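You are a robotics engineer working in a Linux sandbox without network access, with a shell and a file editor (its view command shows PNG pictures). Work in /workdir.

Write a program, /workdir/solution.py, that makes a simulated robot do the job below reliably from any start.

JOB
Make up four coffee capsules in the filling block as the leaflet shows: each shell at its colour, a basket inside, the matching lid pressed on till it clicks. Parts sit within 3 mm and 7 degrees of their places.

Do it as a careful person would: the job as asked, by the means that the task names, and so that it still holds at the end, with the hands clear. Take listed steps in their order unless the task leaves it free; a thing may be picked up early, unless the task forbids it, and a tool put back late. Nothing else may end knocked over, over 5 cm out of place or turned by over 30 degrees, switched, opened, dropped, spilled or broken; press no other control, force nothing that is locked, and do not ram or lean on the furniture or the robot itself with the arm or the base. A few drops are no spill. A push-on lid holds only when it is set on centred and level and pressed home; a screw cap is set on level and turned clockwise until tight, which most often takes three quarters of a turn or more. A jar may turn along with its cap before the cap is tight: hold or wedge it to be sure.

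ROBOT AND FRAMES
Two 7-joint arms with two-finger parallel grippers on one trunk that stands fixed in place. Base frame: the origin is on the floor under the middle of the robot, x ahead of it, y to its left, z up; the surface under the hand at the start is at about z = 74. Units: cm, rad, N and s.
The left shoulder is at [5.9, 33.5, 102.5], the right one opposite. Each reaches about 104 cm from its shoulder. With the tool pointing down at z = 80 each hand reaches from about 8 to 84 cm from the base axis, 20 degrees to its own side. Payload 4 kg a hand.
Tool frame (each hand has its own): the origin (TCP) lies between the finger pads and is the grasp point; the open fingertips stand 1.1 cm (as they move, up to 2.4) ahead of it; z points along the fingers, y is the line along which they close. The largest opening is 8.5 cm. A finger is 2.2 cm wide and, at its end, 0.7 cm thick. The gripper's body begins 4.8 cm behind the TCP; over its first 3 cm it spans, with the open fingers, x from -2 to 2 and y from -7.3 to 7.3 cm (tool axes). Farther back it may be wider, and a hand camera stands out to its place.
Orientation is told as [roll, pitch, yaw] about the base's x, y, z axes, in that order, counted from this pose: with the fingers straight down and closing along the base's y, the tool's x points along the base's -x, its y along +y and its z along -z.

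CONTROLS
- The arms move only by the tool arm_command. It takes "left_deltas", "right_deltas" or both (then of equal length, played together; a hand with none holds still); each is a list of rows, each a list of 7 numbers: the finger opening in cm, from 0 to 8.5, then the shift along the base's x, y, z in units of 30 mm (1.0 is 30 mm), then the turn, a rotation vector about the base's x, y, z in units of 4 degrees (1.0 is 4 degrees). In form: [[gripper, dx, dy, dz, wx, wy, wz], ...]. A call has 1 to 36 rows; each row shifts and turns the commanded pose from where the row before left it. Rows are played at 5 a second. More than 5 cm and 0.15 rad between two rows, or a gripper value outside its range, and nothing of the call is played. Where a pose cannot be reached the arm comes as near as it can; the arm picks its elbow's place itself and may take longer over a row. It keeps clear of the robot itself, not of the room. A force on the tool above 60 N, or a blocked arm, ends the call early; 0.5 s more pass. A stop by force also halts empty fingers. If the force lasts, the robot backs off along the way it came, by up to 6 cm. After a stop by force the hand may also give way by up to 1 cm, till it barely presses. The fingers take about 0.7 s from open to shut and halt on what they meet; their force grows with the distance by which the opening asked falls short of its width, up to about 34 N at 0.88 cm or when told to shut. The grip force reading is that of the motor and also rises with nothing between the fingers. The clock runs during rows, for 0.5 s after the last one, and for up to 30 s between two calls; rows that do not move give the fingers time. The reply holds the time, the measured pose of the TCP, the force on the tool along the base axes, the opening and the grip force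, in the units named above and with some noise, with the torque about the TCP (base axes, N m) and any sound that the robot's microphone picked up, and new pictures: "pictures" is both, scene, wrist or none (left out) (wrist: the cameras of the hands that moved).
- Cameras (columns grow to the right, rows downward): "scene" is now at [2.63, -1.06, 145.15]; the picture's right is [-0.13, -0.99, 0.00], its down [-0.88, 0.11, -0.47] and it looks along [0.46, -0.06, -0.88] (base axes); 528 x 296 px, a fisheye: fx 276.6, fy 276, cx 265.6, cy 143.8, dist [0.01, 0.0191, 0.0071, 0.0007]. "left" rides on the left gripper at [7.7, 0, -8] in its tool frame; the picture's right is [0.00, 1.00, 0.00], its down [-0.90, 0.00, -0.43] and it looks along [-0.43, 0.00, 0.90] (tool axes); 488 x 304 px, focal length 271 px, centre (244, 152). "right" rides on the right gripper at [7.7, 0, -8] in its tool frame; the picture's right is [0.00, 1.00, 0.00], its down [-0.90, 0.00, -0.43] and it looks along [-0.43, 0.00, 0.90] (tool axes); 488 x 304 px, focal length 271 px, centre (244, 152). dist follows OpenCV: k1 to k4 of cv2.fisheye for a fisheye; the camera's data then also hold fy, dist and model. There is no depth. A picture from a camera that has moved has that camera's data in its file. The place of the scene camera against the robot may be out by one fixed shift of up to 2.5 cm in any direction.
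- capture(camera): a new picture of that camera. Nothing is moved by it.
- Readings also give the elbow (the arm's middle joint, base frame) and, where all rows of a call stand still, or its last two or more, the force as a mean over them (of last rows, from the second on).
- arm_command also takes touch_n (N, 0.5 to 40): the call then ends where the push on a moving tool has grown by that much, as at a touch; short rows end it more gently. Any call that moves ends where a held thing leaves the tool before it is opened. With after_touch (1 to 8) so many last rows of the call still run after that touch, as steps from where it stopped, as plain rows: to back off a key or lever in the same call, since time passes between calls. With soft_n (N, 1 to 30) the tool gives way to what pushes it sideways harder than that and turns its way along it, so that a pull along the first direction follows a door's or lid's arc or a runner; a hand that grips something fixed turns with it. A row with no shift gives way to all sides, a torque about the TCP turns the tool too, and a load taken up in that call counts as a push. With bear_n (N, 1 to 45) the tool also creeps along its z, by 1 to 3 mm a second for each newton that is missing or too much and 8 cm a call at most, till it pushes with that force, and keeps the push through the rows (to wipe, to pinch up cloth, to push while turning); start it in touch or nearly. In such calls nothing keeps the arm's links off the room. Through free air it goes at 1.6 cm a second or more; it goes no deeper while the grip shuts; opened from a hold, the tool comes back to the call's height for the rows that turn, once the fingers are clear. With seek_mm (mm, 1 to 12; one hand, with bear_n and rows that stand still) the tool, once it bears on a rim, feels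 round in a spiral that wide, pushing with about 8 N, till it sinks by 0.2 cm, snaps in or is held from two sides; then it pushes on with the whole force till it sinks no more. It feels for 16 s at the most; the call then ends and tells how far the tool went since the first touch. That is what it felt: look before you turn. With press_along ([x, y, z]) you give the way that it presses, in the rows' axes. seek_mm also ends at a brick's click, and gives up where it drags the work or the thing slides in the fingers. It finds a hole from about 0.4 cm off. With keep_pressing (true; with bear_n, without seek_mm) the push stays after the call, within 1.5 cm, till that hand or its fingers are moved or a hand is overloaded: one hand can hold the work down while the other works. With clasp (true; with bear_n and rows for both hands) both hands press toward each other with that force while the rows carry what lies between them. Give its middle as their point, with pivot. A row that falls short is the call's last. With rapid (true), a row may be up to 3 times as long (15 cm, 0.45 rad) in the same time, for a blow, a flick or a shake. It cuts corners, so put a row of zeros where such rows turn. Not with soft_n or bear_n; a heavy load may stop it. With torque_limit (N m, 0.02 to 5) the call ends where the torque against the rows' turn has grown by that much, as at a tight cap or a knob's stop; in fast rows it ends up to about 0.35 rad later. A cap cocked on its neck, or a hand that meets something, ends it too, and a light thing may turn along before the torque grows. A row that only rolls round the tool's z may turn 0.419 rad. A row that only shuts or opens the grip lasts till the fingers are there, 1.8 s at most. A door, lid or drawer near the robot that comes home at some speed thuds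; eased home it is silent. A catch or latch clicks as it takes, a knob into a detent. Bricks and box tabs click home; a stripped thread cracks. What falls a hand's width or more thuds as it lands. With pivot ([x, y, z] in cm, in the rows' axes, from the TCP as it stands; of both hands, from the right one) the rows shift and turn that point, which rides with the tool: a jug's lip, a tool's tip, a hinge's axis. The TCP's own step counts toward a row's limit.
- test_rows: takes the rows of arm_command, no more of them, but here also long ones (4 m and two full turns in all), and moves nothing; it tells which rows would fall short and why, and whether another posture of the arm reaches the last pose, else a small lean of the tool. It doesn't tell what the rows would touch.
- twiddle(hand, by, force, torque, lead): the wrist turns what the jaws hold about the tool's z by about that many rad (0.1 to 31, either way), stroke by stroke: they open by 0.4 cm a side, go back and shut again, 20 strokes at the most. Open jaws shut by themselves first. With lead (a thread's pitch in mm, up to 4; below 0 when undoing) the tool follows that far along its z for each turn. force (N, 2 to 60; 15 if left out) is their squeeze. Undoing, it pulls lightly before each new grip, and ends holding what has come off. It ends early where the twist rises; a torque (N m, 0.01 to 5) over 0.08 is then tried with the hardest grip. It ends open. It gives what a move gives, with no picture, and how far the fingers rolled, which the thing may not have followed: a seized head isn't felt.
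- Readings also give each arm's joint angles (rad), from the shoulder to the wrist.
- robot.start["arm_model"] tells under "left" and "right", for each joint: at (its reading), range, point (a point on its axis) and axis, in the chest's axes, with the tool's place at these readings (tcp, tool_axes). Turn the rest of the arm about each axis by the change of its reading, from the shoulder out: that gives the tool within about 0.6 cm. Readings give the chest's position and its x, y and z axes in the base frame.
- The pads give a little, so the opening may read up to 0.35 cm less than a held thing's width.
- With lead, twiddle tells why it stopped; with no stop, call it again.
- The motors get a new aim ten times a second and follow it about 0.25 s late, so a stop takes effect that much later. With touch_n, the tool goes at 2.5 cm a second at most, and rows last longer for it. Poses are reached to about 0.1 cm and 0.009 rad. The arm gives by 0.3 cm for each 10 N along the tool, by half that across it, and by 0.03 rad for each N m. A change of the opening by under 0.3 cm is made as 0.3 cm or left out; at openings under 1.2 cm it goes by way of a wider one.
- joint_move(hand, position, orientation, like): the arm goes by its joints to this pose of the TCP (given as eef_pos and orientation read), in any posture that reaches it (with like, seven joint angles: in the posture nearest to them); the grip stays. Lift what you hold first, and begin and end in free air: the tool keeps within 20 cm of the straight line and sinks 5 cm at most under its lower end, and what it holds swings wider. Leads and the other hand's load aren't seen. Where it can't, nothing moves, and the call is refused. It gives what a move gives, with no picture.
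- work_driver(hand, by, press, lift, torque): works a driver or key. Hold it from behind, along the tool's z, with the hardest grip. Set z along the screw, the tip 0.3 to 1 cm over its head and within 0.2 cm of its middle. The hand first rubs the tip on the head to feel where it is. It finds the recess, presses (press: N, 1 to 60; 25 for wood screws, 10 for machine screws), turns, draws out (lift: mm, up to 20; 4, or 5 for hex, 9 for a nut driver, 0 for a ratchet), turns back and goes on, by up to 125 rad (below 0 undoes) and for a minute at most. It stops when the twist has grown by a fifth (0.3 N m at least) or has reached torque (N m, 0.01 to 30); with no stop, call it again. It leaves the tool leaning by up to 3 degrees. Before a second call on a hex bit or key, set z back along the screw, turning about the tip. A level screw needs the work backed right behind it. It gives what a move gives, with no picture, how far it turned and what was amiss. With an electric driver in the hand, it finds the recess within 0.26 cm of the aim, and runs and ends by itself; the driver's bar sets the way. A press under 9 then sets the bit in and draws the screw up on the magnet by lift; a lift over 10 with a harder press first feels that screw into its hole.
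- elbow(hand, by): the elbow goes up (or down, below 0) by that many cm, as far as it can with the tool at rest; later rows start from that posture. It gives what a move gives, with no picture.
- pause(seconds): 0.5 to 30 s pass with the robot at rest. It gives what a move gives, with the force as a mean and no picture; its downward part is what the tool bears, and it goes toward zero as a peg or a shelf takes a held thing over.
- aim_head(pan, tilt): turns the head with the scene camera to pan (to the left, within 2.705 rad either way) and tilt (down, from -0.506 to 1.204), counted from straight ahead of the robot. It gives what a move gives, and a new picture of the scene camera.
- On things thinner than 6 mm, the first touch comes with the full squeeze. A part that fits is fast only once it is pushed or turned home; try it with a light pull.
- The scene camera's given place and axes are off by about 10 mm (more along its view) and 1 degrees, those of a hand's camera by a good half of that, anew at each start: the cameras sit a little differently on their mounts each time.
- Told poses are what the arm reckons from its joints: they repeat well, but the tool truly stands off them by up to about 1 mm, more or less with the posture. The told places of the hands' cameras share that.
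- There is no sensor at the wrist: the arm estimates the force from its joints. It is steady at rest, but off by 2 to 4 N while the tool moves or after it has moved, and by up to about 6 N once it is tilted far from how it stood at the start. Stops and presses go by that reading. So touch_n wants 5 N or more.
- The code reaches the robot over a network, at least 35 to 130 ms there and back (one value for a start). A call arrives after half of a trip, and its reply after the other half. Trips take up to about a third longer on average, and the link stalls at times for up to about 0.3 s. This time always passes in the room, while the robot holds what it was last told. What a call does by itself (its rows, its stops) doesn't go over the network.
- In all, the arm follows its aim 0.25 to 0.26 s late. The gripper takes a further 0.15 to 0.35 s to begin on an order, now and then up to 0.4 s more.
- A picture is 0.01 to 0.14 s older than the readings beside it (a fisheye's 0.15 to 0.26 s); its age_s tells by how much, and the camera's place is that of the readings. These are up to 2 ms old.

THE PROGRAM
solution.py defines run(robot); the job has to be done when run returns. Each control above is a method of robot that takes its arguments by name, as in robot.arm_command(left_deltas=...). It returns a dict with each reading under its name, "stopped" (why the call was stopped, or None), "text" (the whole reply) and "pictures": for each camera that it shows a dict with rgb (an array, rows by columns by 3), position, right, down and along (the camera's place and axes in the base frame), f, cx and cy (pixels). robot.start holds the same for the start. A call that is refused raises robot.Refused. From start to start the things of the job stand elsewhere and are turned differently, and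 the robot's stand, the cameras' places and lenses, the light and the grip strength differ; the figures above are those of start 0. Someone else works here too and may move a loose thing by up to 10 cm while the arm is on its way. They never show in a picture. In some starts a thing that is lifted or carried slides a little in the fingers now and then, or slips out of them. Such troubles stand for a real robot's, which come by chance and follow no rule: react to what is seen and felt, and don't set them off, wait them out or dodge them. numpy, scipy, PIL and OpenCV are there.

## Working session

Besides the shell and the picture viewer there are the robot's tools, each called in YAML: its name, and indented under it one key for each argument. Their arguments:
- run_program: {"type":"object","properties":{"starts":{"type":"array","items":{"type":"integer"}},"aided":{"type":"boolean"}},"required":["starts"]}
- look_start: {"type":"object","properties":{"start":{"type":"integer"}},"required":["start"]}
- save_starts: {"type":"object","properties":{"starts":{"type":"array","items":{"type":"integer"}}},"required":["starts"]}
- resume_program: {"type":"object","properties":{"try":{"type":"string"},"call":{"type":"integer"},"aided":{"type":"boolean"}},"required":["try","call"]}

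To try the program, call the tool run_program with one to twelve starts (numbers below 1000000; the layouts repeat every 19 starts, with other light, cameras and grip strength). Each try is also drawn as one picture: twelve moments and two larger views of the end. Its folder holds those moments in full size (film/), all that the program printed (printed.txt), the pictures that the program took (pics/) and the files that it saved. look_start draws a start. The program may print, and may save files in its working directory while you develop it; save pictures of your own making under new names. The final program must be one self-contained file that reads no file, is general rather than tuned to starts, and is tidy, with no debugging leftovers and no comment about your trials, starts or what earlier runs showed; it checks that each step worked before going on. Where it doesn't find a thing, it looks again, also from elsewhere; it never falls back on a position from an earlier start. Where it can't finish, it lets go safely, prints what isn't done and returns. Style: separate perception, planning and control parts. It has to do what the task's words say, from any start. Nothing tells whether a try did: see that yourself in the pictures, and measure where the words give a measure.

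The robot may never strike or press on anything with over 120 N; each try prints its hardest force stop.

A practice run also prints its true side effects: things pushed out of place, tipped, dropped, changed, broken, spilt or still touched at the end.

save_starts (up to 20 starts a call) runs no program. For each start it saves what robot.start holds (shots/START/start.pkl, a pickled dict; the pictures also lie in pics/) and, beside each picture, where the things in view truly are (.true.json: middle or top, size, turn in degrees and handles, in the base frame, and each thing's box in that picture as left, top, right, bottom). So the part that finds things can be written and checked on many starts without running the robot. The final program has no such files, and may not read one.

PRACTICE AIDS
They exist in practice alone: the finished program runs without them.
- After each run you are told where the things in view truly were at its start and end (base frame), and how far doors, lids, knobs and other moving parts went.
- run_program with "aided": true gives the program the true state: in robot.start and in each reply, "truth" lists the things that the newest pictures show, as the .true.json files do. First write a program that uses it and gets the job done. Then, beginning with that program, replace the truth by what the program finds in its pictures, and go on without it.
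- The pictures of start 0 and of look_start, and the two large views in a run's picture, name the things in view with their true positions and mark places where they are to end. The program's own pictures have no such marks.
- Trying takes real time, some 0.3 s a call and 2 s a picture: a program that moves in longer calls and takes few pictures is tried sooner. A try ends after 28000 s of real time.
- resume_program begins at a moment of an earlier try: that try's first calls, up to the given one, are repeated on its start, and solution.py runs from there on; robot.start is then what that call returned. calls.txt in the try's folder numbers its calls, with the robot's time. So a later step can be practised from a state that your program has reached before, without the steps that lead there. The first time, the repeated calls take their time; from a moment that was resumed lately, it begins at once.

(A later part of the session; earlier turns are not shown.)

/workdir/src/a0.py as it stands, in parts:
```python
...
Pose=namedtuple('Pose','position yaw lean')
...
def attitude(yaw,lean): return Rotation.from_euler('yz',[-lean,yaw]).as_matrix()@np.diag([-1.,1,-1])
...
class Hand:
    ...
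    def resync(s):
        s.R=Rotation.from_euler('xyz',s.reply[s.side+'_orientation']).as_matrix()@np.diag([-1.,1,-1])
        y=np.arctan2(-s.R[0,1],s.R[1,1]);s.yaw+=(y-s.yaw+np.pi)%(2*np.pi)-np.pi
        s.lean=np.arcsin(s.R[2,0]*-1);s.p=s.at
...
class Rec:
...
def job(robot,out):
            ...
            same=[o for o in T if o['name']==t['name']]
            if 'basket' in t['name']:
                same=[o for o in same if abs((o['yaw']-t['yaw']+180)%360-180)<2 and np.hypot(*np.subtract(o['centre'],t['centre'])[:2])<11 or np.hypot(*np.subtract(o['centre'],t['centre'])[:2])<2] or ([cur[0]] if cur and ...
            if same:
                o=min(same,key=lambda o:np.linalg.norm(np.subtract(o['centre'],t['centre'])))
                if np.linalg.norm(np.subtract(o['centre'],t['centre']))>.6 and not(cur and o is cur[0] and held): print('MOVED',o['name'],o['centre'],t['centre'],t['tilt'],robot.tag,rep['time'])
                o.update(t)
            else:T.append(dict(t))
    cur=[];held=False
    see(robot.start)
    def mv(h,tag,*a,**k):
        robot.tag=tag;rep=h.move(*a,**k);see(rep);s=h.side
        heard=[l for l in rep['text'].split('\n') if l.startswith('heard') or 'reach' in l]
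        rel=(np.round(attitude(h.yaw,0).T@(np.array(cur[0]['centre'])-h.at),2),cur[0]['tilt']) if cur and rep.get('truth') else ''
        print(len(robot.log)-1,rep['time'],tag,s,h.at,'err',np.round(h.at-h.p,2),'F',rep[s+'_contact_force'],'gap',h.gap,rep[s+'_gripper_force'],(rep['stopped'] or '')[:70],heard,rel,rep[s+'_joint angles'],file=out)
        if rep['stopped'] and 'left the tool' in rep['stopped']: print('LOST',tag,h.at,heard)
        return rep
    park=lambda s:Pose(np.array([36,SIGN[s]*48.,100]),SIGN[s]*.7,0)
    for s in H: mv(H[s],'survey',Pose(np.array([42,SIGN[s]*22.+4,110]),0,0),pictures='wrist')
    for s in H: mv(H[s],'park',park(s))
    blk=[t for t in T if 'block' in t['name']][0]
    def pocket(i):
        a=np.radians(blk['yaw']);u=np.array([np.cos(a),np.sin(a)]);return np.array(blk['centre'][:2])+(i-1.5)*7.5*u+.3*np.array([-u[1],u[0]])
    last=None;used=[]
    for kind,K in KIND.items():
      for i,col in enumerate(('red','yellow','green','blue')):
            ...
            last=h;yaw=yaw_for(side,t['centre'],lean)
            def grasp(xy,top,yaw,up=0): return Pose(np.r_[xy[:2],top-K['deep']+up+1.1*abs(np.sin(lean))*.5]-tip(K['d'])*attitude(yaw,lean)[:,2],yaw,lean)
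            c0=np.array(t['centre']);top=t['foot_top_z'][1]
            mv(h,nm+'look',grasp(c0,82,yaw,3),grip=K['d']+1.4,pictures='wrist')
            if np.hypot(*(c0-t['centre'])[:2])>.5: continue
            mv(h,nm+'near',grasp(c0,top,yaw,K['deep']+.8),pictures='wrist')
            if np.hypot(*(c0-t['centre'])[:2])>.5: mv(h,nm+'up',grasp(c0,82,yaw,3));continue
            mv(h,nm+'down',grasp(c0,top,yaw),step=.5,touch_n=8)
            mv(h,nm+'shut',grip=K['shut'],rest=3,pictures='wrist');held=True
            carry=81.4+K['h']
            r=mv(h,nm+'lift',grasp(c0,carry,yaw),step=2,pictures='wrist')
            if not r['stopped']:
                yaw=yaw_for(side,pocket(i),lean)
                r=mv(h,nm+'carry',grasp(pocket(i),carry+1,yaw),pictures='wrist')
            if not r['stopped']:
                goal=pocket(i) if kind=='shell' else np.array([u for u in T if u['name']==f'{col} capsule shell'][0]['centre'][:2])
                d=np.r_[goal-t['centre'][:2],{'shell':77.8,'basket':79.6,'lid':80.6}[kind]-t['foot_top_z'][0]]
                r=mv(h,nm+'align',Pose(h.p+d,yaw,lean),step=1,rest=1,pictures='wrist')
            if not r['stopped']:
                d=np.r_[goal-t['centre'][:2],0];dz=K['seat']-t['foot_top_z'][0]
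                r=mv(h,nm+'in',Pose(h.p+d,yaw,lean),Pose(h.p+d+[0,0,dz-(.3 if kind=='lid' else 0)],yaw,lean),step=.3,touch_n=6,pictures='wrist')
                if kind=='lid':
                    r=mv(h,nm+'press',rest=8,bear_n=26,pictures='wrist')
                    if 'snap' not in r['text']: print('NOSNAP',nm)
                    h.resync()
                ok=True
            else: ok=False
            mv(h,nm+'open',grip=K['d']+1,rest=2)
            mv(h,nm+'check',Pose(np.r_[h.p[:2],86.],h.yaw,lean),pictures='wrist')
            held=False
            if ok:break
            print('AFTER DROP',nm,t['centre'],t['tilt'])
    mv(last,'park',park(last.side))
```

```bash
cd /workdir; python - <<'E'
s=open('src/a0.py').read()
s=s.replace("""                if kind=='lid':
                    r=mv(h,nm+'press',rest=8,bear_n=26,pictures='wrist')
                    if 'snap' not in r['text']: print('NOSNAP',nm)
                    h.resync()
""","")
s=s.replace("""            held=False
            if ok:break
""","""            held=False
            if ok and kind=='lid':
                at=lambda z:Pose(np.r_[t['centre'][:2],z]-2.35*attitude(h.yaw,lean)[:,2],h.yaw,lean)
                mv(h,nm+'fist',grip=0,rest=1)
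                mv(h,nm+'above',at(81.5),step=1.5)
                r=mv(h,nm+'press',at(79.3),step=.3,touch_n=30,pictures='wrist')
                if 'snap' not in r['text']: print('NOSNAP',nm)
                mv(h,nm+'off',at(84),pictures='wrist')
            if ok:break
""")
s=s.replace("""        if rep['stopped'] and 'left the tool'""","""        if held and rel!='' and tag.split()[-1] in('shut','lift','carry','align','in') and not rep['stopped']:
            if tag.endswith('shut'): ref[:]=[rel[0]]
            elif np.linalg.norm(rel[0]-ref[0])>.25 or rel[1]>2: print('SLID',tag,np.round(rel[0]-ref[0],2),rel[1]);ref[:]=[rel[0]]
        if rep['stopped'] and 'left the tool'""").replace("cur=[];held=False","cur=[];held=False;ref=[]")
s=s.replace("print('LOST',tag,h.at,heard)","print('LOST',tag,h.at,heard,rep['stopped'][:18],rep['time'])")
open('src/a0.py','w').write(s)
E
cp src/a0.py solution.py
```

```text
(no output)
```

run_program:
  starts: [2,4,5,7,8,9,10,11,12,13,14,15]
  aided: true

```text
start 2: the program crashed; ended at 19 s after 12 calls; force stops 0; side effects: cp shell red is still touched; picture: runs/007_start2/film.png
truly, at the start (base frame, cm): filling block middle [51.0, 15.7, 75.7], turned -87.0 degrees; red capsule shell middle [52.2, 36.1, 75.8], turned -2.0 degrees; filled coffee basket middle [62.2, 27.6, 76.2], turned -108.0 degrees; yellow capsule shell middle [36.1, 19.9, 75.8], turned 34.0 degrees; filled coffee basket middle [70.0, 21.8, 76.2], turned -161.0 degrees; green capsule shell middle [62.2, 35.0, 75.8], turned -84.0 degrees; filled coffee basket middle [62.8, 15.3, 76.2], turned -69.0 degrees; blue capsule shell middle [43.4, 43.2, 75.8], turned 16.0 degrees; filled coffee basket middle [63.4, -1.9, 76.2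], turned -154.0 degrees; red capsule lid middle [35.0, -18.3, 75.0], turned 18.0 degrees; yellow capsule lid middle [63.7, -16.7, 75.0], turned -4.0 degrees; green capsule lid middle [41.5, -9.1, 75.0], turned -80.0 degrees; blue capsule lid middle [56.3, -10.5, 75.0], turned 87.0 degrees; leaflet middle [88.3, 12.9, 87.3], turned -91.0 degrees
truly, at the end (base frame, cm): filling block middle [51.0, 15.7, 75.7], turned -87.0 degrees; red capsule shell middle [54.7, 41.5, 83.2], turned -4.0 degrees; filled coffee basket middle [62.2, 27.6, 76.2], turned -108.0 degrees; yellow capsule shell middle [36.1, 19.9, 75.8], turned 34.0 degrees; filled coffee basket middle [70.0, 21.8, 76.2], turned -161.0 degrees; green capsule shell middle [62.2, 35.0, 75.8], turned -84.0 degrees; filled coffee basket middle [62.8, 15.3, 76.2], turned -69.0 degrees; blue capsule shell middle [43.4, 43.2, 75.8], turned 16.0 degrees; filled coffee basket middle [63.4, -1.9, 76.2], turned -154.0 degrees; red capsule lid middle [35.0, -18.3, 75.0], turned 18.0 degrees; yellow capsule lid middle [63.7, -16.7, 75.0], turned -4.0 degrees; green capsule lid middle [41.5, -9.1, 75.0], turned -80.0 degrees; blue capsule lid middle [56.3, -10.5, 75.0], turned 87.0 degrees; leaflet middle [88.3, 12.9, 87.3], turned -91.0 degrees
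MOVED red capsule shell [52.2, 36.1, 75.8] [54.7, 41.4, 75.8] 0 red shell near 11.6
Traceback (most recent call last):
  File "solution.py", line 59, in run
    try: job(robot,out)
         ~~~^^^^^^^^^^^
  File "solution.py", line 112, in job
    r=mv(h,nm+'lift',grasp(c0,carry,yaw),step=2,pictures='wrist')
  File "solution.py", line 82, in mv
    elif np.linalg.norm(rel[0]-ref[0])>.25 or rel[1]>2: print('SLID',tag,np.round(rel[0]-ref[0],2),rel[1]);ref[:]=[rel[0]]
                               ~~~^^^
IndexError: list index out of range

start 4: the program crashed; ended at 18 s after 9 calls; force stops 0; side effects: cp shell red is still touched; picture: runs/007_start4/film.png
truly, at the start (base frame, cm): filling block middle [56.5, -0.8, 75.7], turned -88.0 degrees; red capsule shell middle [64.6, 27.6, 75.8], turned 15.0 degrees; filled coffee basket middle [66.9, 8.4, 76.2], turned -75.0 degrees; yellow capsule shell middle [45.4, 19.2, 75.8], turned 138.0 degrees; filled coffee basket middle [66.0, 1.7, 76.2], turned -116.0 degrees; green capsule shell middle [57.5, 36.8, 75.8], turned -23.0 degrees; filled coffee basket middle [73.5, 0.2, 76.2], turned 165.0 degrees; blue capsule shell middle [51.5, 28.6, 75.8], turned 170.0 degrees; filled coffee basket middle [74.0, -7.3, 76.2], turned -86.0 degrees; red capsule lid middle [56.8, -26.2, 75.0], turned -49.0 degrees; yellow capsule lid middle [67.8, -41.9, 75.0], turned 37.0 degrees; green capsule lid middle [47.6, -26.8, 75.0], turned -21.0 degrees; blue capsule lid middle [68.6, -14.5, 75.0], turned -175.0 degrees
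truly, at the end (base frame, cm): filling block middle [56.5, -0.8, 75.7], turned -88.0 degrees; red capsule shell middle [64.6, 27.6, 83.1], turned 16.0 degrees; filled coffee basket middle [66.9, 8.4, 76.2], turned -75.0 degrees; yellow capsule shell middle [45.4, 19.2, 75.8], turned 138.0 degrees; filled coffee basket middle [66.0, 1.7, 76.2], turned -116.0 degrees; green capsule shell middle [57.5, 36.8, 75.8], turned -23.0 degrees; filled coffee basket middle [73.5, 0.2, 76.2], turned 165.0 degrees; blue capsule shell middle [51.5, 28.6, 75.8], turned 170.0 degrees; filled coffee basket middle [74.0, -7.3, 76.2], turned -86.0 degrees; red capsule lid middle [56.8, -26.2, 75.0], turned -49.0 degrees; yellow capsule lid middle [67.8, -41.9, 75.0], turned 37.0 degrees; green capsule lid middle [47.6, -26.8, 75.0], turned -21.0 degrees; blue capsule lid middle [68.6, -14.5, 75.0], turned -175.0 degrees; leaflet middle [91.4, 5.0, 87.3], turned -91.0 degrees
Traceback (most recent call last):
  File "solution.py", line 59, in run
    try: job(robot,out)
         ~~~^^^^^^^^^^^
  File "solution.py", line 112, in job
    r=mv(h,nm+'lift',grasp(c0,carry,yaw),step=2,pictures='wrist')
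  File "solution.py", line 82, in mv
    elif np.linalg.norm(rel[0]-ref[0])>.25 or rel[1]>2: print('SLID',tag,np.round(rel[0]-ref[0],2),rel[1]);ref[:]=[rel[0]]
                               ~~~^^^
IndexError: list index out of range

start 5: the program crashed; ended at 17 s after 9 calls; force stops 0; side effects: cp shell red is still touched; picture: runs/007_start5/film.png
truly, at the start (base frame, cm): filling block middle [50.7, 5.9, 75.7], turned -95.0 degrees; red capsule shell middle [54.9, 28.3, 75.8], turned -87.0 degrees; filled coffee basket middle [63.6, 18.3, 76.2], turned 174.0 degrees; yellow capsule shell middle [40.7, 28.8, 75.8], turned -3.0 degrees; filled coffee basket middle [67.7, 7.2, 76.2], turned 108.0 degrees; green capsule shell middle [68.6, 36.6, 75.8], turned 17.0 degrees; filled coffee basket middle [65.6, 0.2, 76.2], turned -73.0 degrees; blue capsule shell middle [50.4, 46.0, 75.8], turned -1.0 degrees; filled coffee basket middle [57.4, -16.0, 76.2], turned -100.0 degrees; red capsule lid middle [49.4, -31.6, 75.0], turned 171.0 degrees; yellow capsule lid middle [69.6, -19.6, 75.0], turned -126.0 degrees; green capsule lid middle [29.2, -13.4, 75.0], turned -151.0 degrees; blue capsule lid middle [47.8, -18.8, 75.0], turned 95.0 degrees
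truly, at the end (base frame, cm): filling block middle [50.7, 5.9, 75.7], turned -95.0 degrees; red capsule shell middle [54.9, 28.2, 83.2], turned -87.0 degrees; filled coffee basket middle [63.6, 18.3, 76.2], turned 174.0 degrees; yellow capsule shell middle [40.7, 28.8, 75.8], turned -3.0 degrees; filled coffee basket middle [67.7, 7.2, 76.2], turned 108.0 degrees; green capsule shell middle [68.6, 36.6, 75.8], turned 17.0 degrees; filled coffee basket middle [65.6, 0.2, 76.2], turned -73.0 degrees; blue capsule shell middle [50.4, 46.0, 75.8], turned -1.0 degrees; filled coffee basket middle [57.4, -16.0, 76.2], turned -100.0 degrees; red capsule lid middle [49.4, -31.6, 75.0], turned 171.0 degrees; yellow capsule lid middle [69.6, -19.6, 75.0], turned -126.0 degrees; green capsule lid middle [29.2, -13.4, 75.0], turned -151.0 degrees; blue capsule lid middle [47.8, -18.8, 75.0], turned 95.0 degrees; leaflet middle [88.2, 5.1, 87.3], turned -90.0 degrees
Traceback (most recent call last):
  File "solution.py", line 59, in run
    try: job(robot,out)
         ~~~^^^^^^^^^^^
  File "solution.py", line 112, in job
    r=mv(h,nm+'lift',grasp(c0,carry,yaw),step=2,pictures='wrist')
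  File "solution.py", line 82, in mv
    elif np.linalg.norm(rel[0]-ref[0])>.25 or rel[1]>2: print('SLID',tag,np.round(rel[0]-ref[0],2),rel[1]);ref[:]=[rel[0]]
                               ~~~^^^
IndexError: list index out of range

start 7: the program crashed; ended at 17 s after 9 calls; force stops 0; side effects: cp shell red is still touched; picture: runs/007_start7/film.png
truly, at the start (base frame, cm): filling block middle [54.8, -0.6, 75.7], turned -90.0 degrees; red capsule shell middle [58.9, 24.7, 75.8], turned -88.0 degrees; filled coffee basket middle [72.6, 15.0, 76.2], turned 171.0 degrees; yellow capsule shell middle [38.3, 10.3, 75.8], turned 56.0 degrees; filled coffee basket middle [65.6, -2.1, 76.2], turned -171.0 degrees; green capsule shell middle [60.1, 33.6, 75.8], turned -159.0 degrees; filled coffee basket middle [72.0, 0.0, 76.2], turned -16.0 degrees; blue capsule shell middle [46.5, 21.4, 75.8], turned 133.0 degrees; filled coffee basket middle [73.3, -9.9, 76.2], turned -67.0 degrees; red capsule lid middle [66.1, -22.8, 75.0], turned -29.0 degrees; yellow capsule lid middle [71.6, -36.7, 75.0], turned -15.0 degrees; green capsule lid middle [43.4, -28.7, 75.0], turned 53.0 degrees; blue capsule lid middle [44.4, -19.9, 75.0], turned -95.0 degrees; leaflet middle [90.7, 11.1, 87.3], turned -100.0 degrees
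truly, at the end (base frame, cm): filling block middle [54.8, -0.6, 75.7], turned -90.0 degrees; red capsule shell middle [58.9, 24.7, 83.2], turned -88.0 degrees; filled coffee basket middle [72.6, 15.0, 76.2], turned 171.0 degrees; yellow capsule shell middle [38.3, 10.3, 75.8], turned 56.0 degrees; filled coffee basket middle [65.6, -2.1, 76.2], turned -171.0 degrees; green capsule shell middle [60.1, 33.6, 75.8], turned -159.0 degrees; filled coffee basket middle [72.0, 0.0, 76.2], turned -16.0 degrees; blue capsule shell middle [46.5, 21.4, 75.8], turned 133.0 degrees; filled coffee basket middle [73.3, -9.9, 76.2], turned -67.0 degrees; red capsule lid middle [66.1, -22.8, 75.0], turned -29.0 degrees; yellow capsule lid middle [71.6, -36.7, 75.0], turned -15.0 degrees; green capsule lid middle [43.4, -28.7, 75.0], turned 53.0 degrees; blue capsule lid middle [44.4, -19.9, 75.0], turned -95.0 degrees; leaflet middle [90.7, 11.1, 87.3], turned -100.0 degrees
Traceback (most recent call last):
  File "solution.py", line 59, in run
    try: job(robot,out)
         ~~~^^^^^^^^^^^
  File "solution.py", line 112, in job
    r=mv(h,nm+'lift',grasp(c0,carry,yaw),step=2,pictures='wrist')
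  File "solution.py", line 82, in mv
    elif np.linalg.norm(rel[0]-ref[0])>.25 or rel[1]>2: print('SLID',tag,np.round(rel[0]-ref[0],2),rel[1]);ref[:]=[rel[0]]
                               ~~~^^^
IndexError: list index out of range

start 8: the program crashed; ended at 19 s after 9 calls; force stops 0; side effects: cp shell red is still touched; picture: runs/007_start8/film.png
truly, at the start (base frame, cm): filling block middle [52.9, -0.6, 75.7], turned -89.0 degrees; red capsule shell middle [65.4, 14.6, 75.8], turned 44.0 degrees; filled coffee basket middle [68.4, 6.1, 76.2], turned -94.0 degrees; yellow capsule shell middle [37.2, 10.4, 75.8], turned 167.0 degrees; filled coffee basket middle [68.4, -2.3, 76.2], turned -44.0 degrees; green capsule shell middle [46.6, 20.7, 75.8], turned -110.0 degrees; filled coffee basket middle [61.9, 3.6, 76.2], turned -172.0 degrees; blue capsule shell middle [59.5, 31.5, 75.8], turned 169.0 degrees; filled coffee basket middle [65.5, -13.4, 76.2], turned -24.0 degrees; red capsule lid middle [39.1, -35.4, 75.0], turned -97.0 degrees; yellow capsule lid middle [58.1, -39.2, 75.0], turned 57.0 degrees; green capsule lid middle [40.9, -23.0, 75.0], turned 23.0 degrees; blue capsule lid middle [53.6, -25.6, 75.0], turned 176.0 degrees
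truly, at the end (base frame, cm): filling block middle [52.9, -0.6, 75.7], turned -89.0 degrees; red capsule shell middle [65.4, 14.5, 83.2], turned 45.0 degrees; filled coffee basket middle [68.4, 6.1, 76.2], turned -94.0 degrees; yellow capsule shell middle [37.2, 10.4, 75.8], turned 167.0 degrees; filled coffee basket middle [68.4, -2.3, 76.2], turned -44.0 degrees; green capsule shell middle [46.6, 20.7, 75.8], turned -110.0 degrees; filled coffee basket middle [61.9, 3.6, 76.2], turned -172.0 degrees; blue capsule shell middle [59.5, 31.5, 75.8], turned 169.0 degrees; filled coffee basket middle [65.5, -13.4, 76.2], turned -24.0 degrees; red capsule lid middle [39.1, -35.4, 75.0], turned -97.0 degrees; yellow capsule lid middle [58.1, -39.2, 75.0], turned 57.0 degrees; green capsule lid middle [40.9, -23.0, 75.0], turned 23.0 degrees; blue capsule lid middle [53.6, -25.6, 75.0], turned 176.0 degrees; leaflet middle [86.2, 8.4, 87.3], turned -94.0 degrees
Traceback (most recent call last):
  File "solution.py", line 59, in run
    try: job(robot,out)
         ~~~^^^^^^^^^^^
  File "solution.py", line 112, in job
    r=mv(h,nm+'lift',grasp(c0,carry,yaw),step=2,pictures='wrist')
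  File "solution.py", line 82, in mv
    elif np.linalg.norm(rel[0]-ref[0])>.25 or rel[1]>2: print('SLID',tag,np.round(rel[0]-ref[0],2),rel[1]);ref[:]=[rel[0]]
                               ~~~^^^
IndexError: list index out of range

start 9: the program crashed; ended at 20 s after 9 calls; force stops 0; side effects: cp shell red is still touched; picture: runs/007_start9/film.png
truly, at the start (base frame, cm): filling block middle [54.2, -5.3, 75.7], turned -87.0 degrees; red capsule shell middle [68.3, 15.8, 75.8], turned -28.0 degrees; filled coffee basket middle [76.3, 5.2, 76.2], turned 32.0 degrees; yellow capsule shell middle [39.4, 6.9, 75.8], turned -154.0 degrees; filled coffee basket middle [74.4, -2.4, 76.2], turned 17.0 degrees; green capsule shell middle [56.1, 32.8, 75.8], turned -69.0 degrees; filled coffee basket middle [64.7, -17.7, 76.2], turned 143.0 degrees; blue capsule shell middle [43.5, 25.7, 75.8], turned -110.0 degrees; filled coffee basket middle [74.7, -8.9, 76.2], turned -2.0 degrees; red capsule lid middle [51.5, -41.5, 75.0], turned 42.0 degrees; yellow capsule lid middle [73.0, -27.9, 75.0], turned 99.0 degrees; green capsule lid middle [60.5, -34.4, 75.0], turned 0.0 degrees; blue capsule lid middle [74.0, -17.4, 75.0], turned -41.0 degrees
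truly, at the end (base frame, cm): filling block middle [54.2, -5.3, 75.7], turned -87.0 degrees; red capsule shell middle [68.3, 15.8, 83.2], turned -28.0 degrees; filled coffee basket middle [76.3, 5.2, 76.2], turned 32.0 degrees; yellow capsule shell middle [39.4, 6.9, 75.8], turned -154.0 degrees; filled coffee basket middle [74.4, -2.4, 76.2], turned 17.0 degrees; green capsule shell middle [56.1, 32.8, 75.8], turned -69.0 degrees; filled coffee basket middle [64.7, -17.7, 76.2], turned 143.0 degrees; blue capsule shell middle [43.5, 25.7, 75.8], turned -110.0 degrees; filled coffee basket middle [74.7, -8.9, 76.2], turned -2.0 degrees; red capsule lid middle [51.5, -41.5, 75.0], turned 42.0 degrees; yellow capsule lid middle [73.0, -27.9, 75.0], turned 99.0 degrees; green capsule lid middle [60.5, -34.4, 75.0], turned 0.0 degrees; blue capsule lid middle [74.0, -17.4, 75.0], turned -41.0 degrees; leaflet middle [91.9, 4.3, 87.3], turned -94.0 degrees
Traceback (most recent call last):
  File "solution.py", line 59, in run
    try: job(robot,out)
         ~~~^^^^^^^^^^^
  File "solution.py", line 112, in job
    r=mv(h,nm+'lift',grasp(c0,carry,yaw),step=2,pictures='wrist')
  File "solution.py", line 82, in mv
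    elif np.linalg.norm(rel[0]-ref[0])>.25 or rel[1]>2: print('SLID',tag,np.round(rel[0]-ref[0],2),rel[1]);ref[:]=[rel[0]]
                               ~~~^^^
IndexError: list index out of range

start 10: the program crashed; ended at 18 s after 9 calls; force stops 0; side effects: cp shell red is still touched; picture: runs/007_start10/film.png
truly, at the start (base frame, cm): filling block middle [51.0, 4.5, 75.7], turned -90.0 degrees; red capsule shell middle [63.6, 24.2, 75.8], turned -172.0 degrees; filled coffee basket middle [61.9, 5.1, 76.2], turned -1.0 degrees; yellow capsule shell middle [55.0, 28.7, 75.8], turned 6.0 degrees; filled coffee basket middle [61.4, 11.7, 76.2], turned -4.0 degrees; green capsule shell middle [65.2, 36.8, 75.8], turned 132.0 degrees; filled coffee basket middle [65.3, -5.1, 76.2], turned 98.0 degrees; blue capsule shell middle [38.0, 28.8, 75.8], turned -89.0 degrees; filled coffee basket middle [66.3, -16.1, 76.2], turned -134.0 degrees; red capsule lid middle [42.7, -28.1, 75.0], turned 145.0 degrees; yellow capsule lid middle [66.5, -37.1, 75.0], turned 45.0 degrees; green capsule lid middle [39.1, -14.9, 75.0], turned -94.0 degrees; blue capsule lid middle [52.0, -20.2, 75.0], turned -165.0 degrees; leaflet middle [89.0, -0.2, 87.3], turned -85.0 degrees
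truly, at the end (base frame, cm): filling block middle [51.0, 4.5, 75.7], turned -90.0 degrees; red capsule shell middle [63.6, 24.1, 83.2], turned -171.0 degrees; filled coffee basket middle [61.9, 5.1, 76.2], turned -1.0 degrees; yellow capsule shell middle [55.0, 28.7, 75.8], turned 6.0 degrees; filled coffee basket middle [61.4, 11.7, 76.2], turned -4.0 degrees; green capsule shell middle [65.2, 36.8, 75.8], turned 132.0 degrees; filled coffee basket middle [65.3, -5.1, 76.2], turned 98.0 degrees; blue capsule shell middle [38.0, 28.8, 75.8], turned -89.0 degrees; filled coffee basket middle [66.3, -16.1, 76.2], turned -134.0 degrees; red capsule lid middle [42.7, -28.1, 75.0], turned 145.0 degrees; yellow capsule lid middle [66.5, -37.1, 75.0], turned 45.0 degrees; green capsule lid middle [39.1, -14.9, 75.0], turned -94.0 degrees; blue capsule lid middle [52.0, -20.2, 75.0], turned -165.0 degrees; leaflet middle [89.0, -0.2, 87.3], turned -85.0 degrees
Traceback (most recent call last):
  File "solution.py", line 59, in run
    try: job(robot,out)
         ~~~^^^^^^^^^^^
  File "solution.py", line 112, in job
    r=mv(h,nm+'lift',grasp(c0,carry,yaw),step=2,pictures='wrist')
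  File "solution.py", line 82, in mv
    elif np.linalg.norm(rel[0]-ref[0])>.25 or rel[1]>2: print('SLID',tag,np.round(rel[0]-ref[0],2),rel[1]);ref[:]=[rel[0]]
                               ~~~^^^
IndexError: list index out of range

start 11: the program crashed; ended at 17 s after 9 calls; force stops 0; side effects: cp shell red is still touched; picture: runs/007_start11/film.png
truly, at the start (base frame, cm): filling block middle [49.5, 7.8, 75.7], turned -93.0 degrees; red capsule shell middle [45.7, 30.0, 75.8], turned 36.0 degrees; filled coffee basket middle [69.1, 25.3, 76.2], turned 11.0 degrees; yellow capsule shell middle [29.8, 15.1, 75.8], turned -158.0 degrees; filled coffee basket middle [66.7, 18.2, 76.2], turned -27.0 degrees; green capsule shell middle [62.0, 32.5, 75.8], turned -161.0 degrees; filled coffee basket middle [60.3, 17.7, 76.2], turned 81.0 degrees; blue capsule shell middle [56.5, 48.8, 75.8], turned -47.0 degrees; filled coffee basket middle [65.7, 6.1, 76.2], turned 37.0 degrees; red capsule lid middle [31.2, -21.8, 75.0], turned 154.0 degrees; yellow capsule lid middle [62.9, -25.8, 75.0], turned 123.0 degrees; green capsule lid middle [26.0, -2.0, 75.0], turned -97.0 degrees; blue capsule lid middle [63.1, -14.4, 75.0], turned -104.0 degrees; leaflet middle [84.6, 10.9, 87.3], turned -94.0 degrees
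truly, at the end (base frame, cm): filling block middle [49.5, 7.8, 75.7], turned -93.0 degrees; red capsule shell middle [45.7, 29.9, 83.2], turned 36.0 degrees; filled coffee basket middle [69.1, 25.3, 76.2], turned 11.0 degrees; yellow capsule shell middle [29.8, 15.1, 75.8], turned -158.0 degrees; filled coffee basket middle [66.7, 18.2, 76.2], turned -27.0 degrees; green capsule shell middle [62.0, 32.5, 75.8], turned -161.0 degrees; filled coffee basket middle [60.3, 17.7, 76.2], turned 81.0 degrees; blue capsule shell middle [56.5, 48.8, 75.8], turned -47.0 degrees; filled coffee basket middle [65.7, 6.1, 76.2], turned 37.0 degrees; red capsule lid middle [31.2, -21.8, 75.0], turned 154.0 degrees; yellow capsule lid middle [62.9, -25.8, 75.0], turned 123.0 degrees; green capsule lid middle [26.0, -2.0, 75.0], turned -97.0 degrees; blue capsule lid middle [63.1, -14.4, 75.0], turned -104.0 degrees; leaflet middle [84.6, 10.9, 87.3], turned -94.0 degrees
Traceback (most recent call last):
  File "solution.py", line 59, in run
    try: job(robot,out)
         ~~~^^^^^^^^^^^
  File "solution.py", line 112, in job
    r=mv(h,nm+'lift',grasp(c0,carry,yaw),step=2,pictures='wrist')
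  File "solution.py", line 82, in mv
    elif np.linalg.norm(rel[0]-ref[0])>.25 or rel[1]>2: print('SLID',tag,np.round(rel[0]-ref[0],2),rel[1]);ref[:]=[rel[0]]
                               ~~~^^^
IndexError: list index out of range

start 12: the program crashed; ended at 17 s after 9 calls; force stops 0; side effects: cp shell red is still touched; picture: runs/007_start12/film.png
truly, at the start (base frame, cm): filling block middle [53.4, 0.3, 75.7], turned -95.0 degrees; red capsule shell middle [57.5, 23.3, 75.8], turned -120.0 degrees; filled coffee basket middle [66.5, 12.2, 76.2], turned 103.0 degrees; yellow capsule shell middle [45.6, 27.1, 75.8], turned 93.0 degrees; filled coffee basket middle [74.6, 15.7, 76.2], turned 162.0 degrees; green capsule shell middle [65.7, 30.0, 75.8], turned 110.0 degrees; filled coffee basket middle [68.0, 6.0, 76.2], turned -86.0 degrees; blue capsule shell middle [45.8, 39.0, 75.8], turned 9.0 degrees; filled coffee basket middle [74.6, -5.5, 76.2], turned 17.0 degrees; red capsule lid middle [43.2, -27.6, 75.0], turned 19.0 degrees; yellow capsule lid middle [62.6, -34.7, 75.0], turned -132.0 degrees; green capsule lid middle [38.6, -17.4, 75.0], turned 97.0 degrees; blue capsule lid middle [72.2, -21.7, 75.0], turned 92.0 degrees
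truly, at the end (base frame, cm): filling block middle [53.4, 0.3, 75.7], turned -95.0 degrees; red capsule shell middle [57.4, 23.3, 83.2], turned -120.0 degrees; filled coffee basket middle [66.5, 12.2, 76.2], turned 103.0 degrees; yellow capsule shell middle [45.6, 27.1, 75.8], turned 93.0 degrees; filled coffee basket middle [74.6, 15.7, 76.2], turned 162.0 degrees; green capsule shell middle [65.7, 30.0, 75.8], turned 110.0 degrees; filled coffee basket middle [68.0, 6.0, 76.2], turned -86.0 degrees; blue capsule shell middle [45.8, 39.0, 75.8], turned 9.0 degrees; filled coffee basket middle [74.6, -5.5, 76.2], turned 17.0 degrees; red capsule lid middle [43.2, -27.6, 75.0], turned 19.0 degrees; yellow capsule lid middle [62.6, -34.7, 75.0], turned -132.0 degrees; green capsule lid middle [38.6, -17.4, 75.0], turned 97.0 degrees; blue capsule lid middle [72.2, -21.7, 75.0], turned 92.0 degrees; leaflet middle [92.5, 0.2, 87.3], turned -93.0 degrees
Traceback (most recent call last):
  File "solution.py", line 59, in run
    try: job(robot,out)
         ~~~^^^^^^^^^^^
  File "solution.py", line 112, in job
    r=mv(h,nm+'lift',grasp(c0,carry,yaw),step=2,pictures='wrist')
  File "solution.py", line 82, in mv
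    elif np.linalg.norm(rel[0]-ref[0])>.25 or rel[1]>2: print('SLID',tag,np.round(rel[0]-ref[0],2),rel[1]);ref[:]=[rel[0]]
                               ~~~^^^
IndexError: list index out of range

start 13: the program crashed; ended at 16 s after 9 calls; force stops 0; side effects: cp shell red is still touched; picture: runs/007_start13/film.png
truly, at the start (base frame, cm): filling block middle [52.5, 9.5, 75.7], turned -92.0 degrees; red capsule shell middle [57.0, 32.6, 75.8], turned -106.0 degrees; filled coffee basket middle [66.0, 28.0, 76.2], turned -108.0 degrees; yellow capsule shell middle [31.2, 26.6, 75.8], turned 23.0 degrees; filled coffee basket middle [62.6, 19.1, 76.2], turned -175.0 degrees; green capsule shell middle [40.4, 27.5, 75.8], turned -34.0 degrees; filled coffee basket middle [65.2, 8.5, 76.2], turned 100.0 degrees; blue capsule shell middle [49.4, 52.8, 75.8], turned 67.0 degrees; filled coffee basket middle [63.1, -10.9, 76.2], turned -114.0 degrees; red capsule lid middle [42.1, -20.9, 75.0], turned -107.0 degrees; yellow capsule lid middle [51.8, -28.3, 75.0], turned 48.0 degrees; green capsule lid middle [35.9, -1.2, 75.0], turned -161.0 degrees; blue capsule lid middle [51.0, -12.1, 75.0], turned 160.0 degrees
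truly, at the end (base frame, cm): filling block middle [52.5, 9.5, 75.7], turned -92.0 degrees; red capsule shell middle [57.1, 32.6, 83.1], turned -105.0 degrees; filled coffee basket middle [66.0, 28.0, 76.2], turned -108.0 degrees; yellow capsule shell middle [31.2, 26.6, 75.8], turned 23.0 degrees; filled coffee basket middle [62.6, 19.1, 76.2], turned -175.0 degrees; green capsule shell middle [40.4, 27.5, 75.8], turned -34.0 degrees; filled coffee basket middle [65.2, 8.5, 76.2], turned 100.0 degrees; blue capsule shell middle [49.4, 52.8, 75.8], turned 67.0 degrees; filled coffee basket middle [63.1, -10.9, 76.2], turned -114.0 degrees; red capsule lid middle [42.1, -20.9, 75.0], turned -107.0 degrees; yellow capsule lid middle [51.8, -28.3, 75.0], turned 48.0 degrees; green capsule lid middle [35.9, -1.2, 75.0], turned -161.0 degrees; blue capsule lid middle [51.0, -12.1, 75.0], turned 160.0 degrees; leaflet middle [86.4, 2.0, 87.3], turned -96.0 degrees
Traceback (most recent call last):
  File "solution.py", line 59, in run
    try: job(robot,out)
         ~~~^^^^^^^^^^^
  File "solution.py", line 112, in job
    r=mv(h,nm+'lift',grasp(c0,carry,yaw),step=2,pictures='wrist')
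  File "solution.py", line 82, in mv
    elif np.linalg.norm(rel[0]-ref[0])>.25 or rel[1]>2: print('SLID',tag,np.round(rel[0]-ref[0],2),rel[1]);ref[:]=[rel[0]]
                               ~~~^^^
IndexError: list index out of range

start 14: the program crashed; ended at 17 s after 9 calls; force stops 0; side effects: cp shell red is still touched; picture: runs/007_start14/film.png
truly, at the start (base frame, cm): filling block middle [52.2, 5.0, 75.7], turned -90.0 degrees; red capsule shell middle [59.7, 31.3, 75.8], turned 1.0 degrees; filled coffee basket middle [62.6, 15.4, 76.2], turned 57.0 degrees; yellow capsule shell middle [41.8, 19.6, 75.8], turned -58.0 degrees; filled coffee basket middle [62.2, 6.8, 76.2], turned -101.0 degrees; green capsule shell middle [52.6, 46.7, 75.8], turned 64.0 degrees; filled coffee basket middle [61.3, -3.1, 76.2], turned -86.0 degrees; blue capsule shell middle [36.3, 34.7, 75.8], turned 25.0 degrees; filled coffee basket middle [70.2, 8.3, 76.2], turned 109.0 degrees; red capsule lid middle [46.6, -23.1, 75.0], turned 178.0 degrees; yellow capsule lid middle [48.6, -31.2, 75.0], turned 72.0 degrees; green capsule lid middle [36.8, -2.8, 75.0], turned -7.0 degrees; blue capsule lid middle [62.8, -22.1, 75.0], turned 157.0 degrees; leaflet middle [86.2, 5.8, 87.3], turned -94.0 degrees
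truly, at the end (base frame, cm): filling block middle [52.2, 5.0, 75.7], turned -90.0 degrees; red capsule shell middle [59.7, 31.3, 83.2], turned 1.0 degrees; filled coffee basket middle [62.6, 15.4, 76.2], turned 57.0 degrees; yellow capsule shell middle [41.8, 19.6, 75.8], turned -58.0 degrees; filled coffee basket middle [62.2, 6.8, 76.2], turned -101.0 degrees; green capsule shell middle [52.6, 46.7, 75.8], turned 64.0 degrees; filled coffee basket middle [61.3, -3.1, 76.2], turned -86.0 degrees; blue capsule shell middle [36.3, 34.7, 75.8], turned 25.0 degrees; filled coffee basket middle [70.2, 8.3, 76.2], turned 109.0 degrees; red capsule lid middle [46.6, -23.1, 75.0], turned 178.0 degrees; yellow capsule lid middle [48.6, -31.2, 75.0], turned 72.0 degrees; green capsule lid middle [36.8, -2.8, 75.0], turned -7.0 degrees; blue capsule lid middle [62.8, -22.1, 75.0], turned 157.0 degrees; leaflet middle [86.2, 5.8, 87.3], turned -94.0 degrees
Traceback (most recent call last):
  File "solution.py", line 59, in run
    try: job(robot,out)
         ~~~^^^^^^^^^^^
  File "solution.py", line 112, in job
    r=mv(h,nm+'lift',grasp(c0,carry,yaw),step=2,pictures='wrist')
  File "solution.py", line 82, in mv
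    elif np.linalg.norm(rel[0]-ref[0])>.25 or rel[1]>2: print('SLID',tag,np.round(rel[0]-ref[0],2),rel[1]);ref[:]=[rel[0]]
                               ~~~^^^
IndexError: list index out of range

start 15: the program crashed; ended at 18 s after 9 calls; force stops 0; side effects: cp shell red is still touched; picture: runs/007_start15/film.png
truly, at the start (base frame, cm): filling block middle [58.2, -3.7, 75.7], turned -75.0 degrees; red capsule shell middle [72.7, 24.4, 75.8], turned -19.0 degrees; filled coffee basket middle [74.7, 5.7, 76.2], turned -58.0 degrees; yellow capsule shell middle [42.1, 19.7, 75.8], turned -76.0 degrees; filled coffee basket middle [76.9, -3.6, 76.2], turned -83.0 degrees; green capsule shell middle [63.3, 33.0, 75.8], turned 100.0 degrees; filled coffee basket middle [74.9, -11.3, 76.2], turned 122.0 degrees; blue capsule shell middle [59.8, 23.7, 75.8], turned 25.0 degrees; filled coffee basket middle [72.7, -18.9, 76.2], turned -154.0 degrees; red capsule lid middle [45.0, -29.0, 75.0], turned 15.0 degrees; yellow capsule lid middle [70.4, -38.1, 75.0], turned -86.0 degrees; green capsule lid middle [58.6, -30.9, 75.0], turned 55.0 degrees; blue capsule lid middle [67.1, -28.7, 75.0], turned -83.0 degrees
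truly, at the end (base frame, cm): filling block middle [58.2, -3.7, 75.7], turned -75.0 degrees; red capsule shell middle [72.7, 24.3, 83.2], turned -18.0 degrees; filled coffee basket middle [74.7, 5.7, 76.2], turned -58.0 degrees; yellow capsule shell middle [42.1, 19.7, 75.8], turned -76.0 degrees; filled coffee basket middle [76.9, -3.6, 76.2], turned -83.0 degrees; green capsule shell middle [63.3, 33.0, 75.8], turned 100.0 degrees; filled coffee basket middle [74.9, -11.3, 76.2], turned 122.0 degrees; blue capsule shell middle [59.8, 23.7, 75.8], turned 25.0 degrees; filled coffee basket middle [72.7, -18.9, 76.2], turned -154.0 degrees; red capsule lid middle [45.0, -29.0, 75.0], turned 15.0 degrees; yellow capsule lid middle [70.4, -38.1, 75.0], turned -86.0 degrees; green capsule lid middle [58.6, -30.9, 75.0], turned 55.0 degrees; blue capsule lid middle [67.1, -28.7, 75.0], turned -83.0 degrees; leaflet middle [93.5, -0.8, 87.3], turned -87.0 degrees
Traceback (most recent call last):
  File "solution.py", line 59, in run
    try: job(robot,out)
         ~~~^^^^^^^^^^^
  File "solution.py", line 112, in job
    r=mv(h,nm+'lift',grasp(c0,carry,yaw),step=2,pictures='wrist')
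  File "solution.py", line 82, in mv
    elif np.linalg.norm(rel[0]-ref[0])>.25 or rel[1]>2: print('SLID',tag,np.round(rel[0]-ref[0],2),rel[1]);ref[:]=[rel[0]]
                               ~~~^^^
IndexError: list index out of range
```

```bash
cd /workdir; sed -i "s/            mv(h,nm+'shut',grip=K\['shut'\],rest=3,pictures='wrist');held=True/            held=True;mv(h,nm+'shut',grip=K['shut'],rest=3,pictures='wrist')/" src/a0.py; grep -n "held=True" src/a0.py; cp src/a0.py solution.py; rm -rf runs/007_*
```

```text
110:            held=True;mv(h,nm+'shut',grip=K['shut'],rest=3,pictures='wrist')
```

run_program:
  starts: [2]
  aided: true

```text
start 2: the program ran to its end; ended at 267 s after 146 calls; force stops 0; side effects: none; picture: runs/008_start2/film.png
truly, at the start (base frame, cm): filling block middle [51.0, 15.7, 75.7], turned -87.0 degrees; red capsule shell middle [52.2, 36.1, 75.8], turned -2.0 degrees; filled coffee basket middle [62.2, 27.6, 76.2], turned -108.0 degrees; yellow capsule shell middle [36.1, 19.9, 75.8], turned 34.0 degrees; filled coffee basket middle [70.0, 21.8, 76.2], turned -161.0 degrees; green capsule shell middle [62.2, 35.0, 75.8], turned -84.0 degrees; filled coffee basket middle [62.8, 15.3, 76.2], turned -69.0 degrees; blue capsule shell middle [43.4, 43.2, 75.8], turned 16.0 degrees; filled coffee basket middle [63.4, -1.9, 76.2], turned -154.0 degrees; red capsule lid middle [35.0, -18.3, 75.0], turned 18.0 degrees; yellow capsule lid middle [63.7, -16.7, 75.0], turned -4.0 degrees; green capsule lid middle [41.5, -9.1, 75.0], turned -80.0 degrees; blue capsule lid middle [56.3, -10.5, 75.0], turned 87.0 degrees; leaflet middle [88.3, 12.9, 87.3], turned -91.0 degrees
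truly, at the end (base frame, cm): filling block middle [51.0, 15.7, 75.7], turned -87.0 degrees; red capsule shell middle [50.8, 27.0, 77.4], turned -14.0 degrees; yellow capsule shell middle [51.2, 19.5, 77.4], turned 34.0 degrees; filled coffee basket middle [52.0, 4.4, 78.0], turned -163.0 degrees; green capsule shell middle [51.6, 12.0, 77.4], turned -98.0 degrees; blue capsule shell middle [52.0, 4.5, 77.4], turned -11.0 degrees; red capsule lid middle [50.8, 27.0, 79.6], turned 20.0 degrees; yellow capsule lid middle [51.2, 19.4, 79.8], turned -5.0 degrees; green capsule lid middle [51.6, 12.0, 79.6], turned -79.0 degrees; blue capsule lid middle [52.0, 4.4, 79.8], turned 86.0 degrees
MOVED red capsule shell [52.2, 36.1, 75.8] [47.4, 36.1, 75.8] 0 red shell look 10.6
MOVED red capsule shell [47.4, 36.1, 75.8] [43.9, 36.0, 75.8] 0 red shell look 11.6
NOSNAP yellow lid 
NOSNAP blue lid
```

```bash
cd /workdir; grep -E "lid (in|press)" runs/008_start2/trace.txt| cut -c1-250 | sed 's/stopped in row//'; cat > tools/lg.py <<'E'
import pickle,cv2,numpy as np,glob
def load(run):
    p=glob.glob(f'/workdir/runs/{run}/log.pkl')[0];log=pickle.load(open(p,'rb'))
    for t,n,k,r in log:
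        for c,q in r['pictures'].items(): q['rgb']=cv2.imdecode(q['rgb'],1)
    return log
def pic(r): return list(r['pictures'].values())[-1]['rgb'][:,:,::-1]
def sheet(ims,name,cols=4,sc=1):
    ims=[cv2.resize(np.ascontiguousarray(i),None,fx=sc,fy=sc,interpolation=cv2.INTER_CUBIC) for i in ims]
    while len(ims)%cols: ims.append(ims[0]*0)
    cv2.imwrite(f'/workdir/view/{name}.png',np.vstack([np.hstack(ims[i:i+cols]) for i in range(0,len(ims),cols)]))
E
python - <<'E'
import sys;sys.path.insert(0,'/workdir/tools')
from lg import *
log=load('008_start2')
want=['yellow shell shut','yellow shell carry','yellow shell align','yellow shell check','yellow basket shut','yellow basket carry','yellow basket align','yellow basket check','yellow lid shut','yellow lid carry','yellow lid align','yellow lid in','yellow lid check','yellow lid press','yellow lid off','green lid off']
sheet([pic([r for t,n,k,r in log if t==w][-1]) for w in want],'a')
E
```

```text
94 166.1 red lid in left [50.85 26.92 81.38] err [0. 0. 0.] F [-0.2, 0.3, 0.4] gap 5.08 33.3  9 (left hand): the force on the tool changed by as much [] (array([0.14, 0.09, 1.58]), 0) [-0.396, 0.831, -0.857, 1.78, 0.782, 0.913, 2.265]
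99 173.2 red lid press left [50.74 26.94 82.85] err [ 0.04 -0.06  1.2 ] F [-5.7, 3.0, 25.0] gap 0.0 24.1  ['heard: snap'] (array([-0.06,  0.06,  3.25]), 0) [-0.405, 0.801, -0.873, 1.78, 0.764, 0.932, 2.278]
109 193.2 yellow lid in right [51.21 19.41 81.27] err [0.01 0.05 0.44] F [0.5, -2.1, 4.2] gap 5.08 33.5  [] (array([0.01, 0.09, 1.57]), 0) [0.761, 1.183, -0.372, 0.637, 0.354, 1.354, 2.157]
114 200.8 yellow lid press right [51.16 19.56 83.06] err [-0.04  0.06  1.41] F [-2.5, -6.2, 14.9] gap 0.0 23.2  [] (array([-0.04,  0.04,  3.36]), 1) [0.763, 1.166, -0.375, 0.62, 0.349, 1.384, 2.159]
124 224.0 green lid in left [51.47 11.92 81.23] err [0. 0. 0.] F [0.7, -0.5, 0.0] gap 4.99 34.2  9 (left hand): the force on the tool changed by as much [] (array([-0.03,  0.08,  1.43]), 0) [-0.051, 0.904, -0.848, 1.611, 0.778, 0.993, 2
129 231.4 green lid press left [51.5  11.89 82.82] err [ 0.   -0.11  1.17] F [-4.3, 1.8, 21.1] gap 0.0 23.3  ['heard: snap'] (array([-0.1 ,  0.01,  3.22]), 0) [-0.056, 0.88, -0.862, 1.599, 0.756, 1.021, 2.107]
139 253.6 blue lid in right [52.03  4.37 81.41] err [ 0.04 -0.11  0.48] F [0.3, 0.4, 2.8] gap 5.08 34.3  [] (array([0.13, 0.03, 1.71]), 0) [0.517, 0.92, -0.33, 1.23, 0.302, 1.038, 2.269]
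144 261.1 blue lid press right [51.95  4.46 83.02] err [0.05 0.06 1.37] F [-1.6, -4.1, 15.9] gap 0.0 23.9  [] (array([-0.05,  0.04,  3.32]), 1) [0.51, 0.897, -0.346, 1.225, 0.305, 1.065, 2.265]
```

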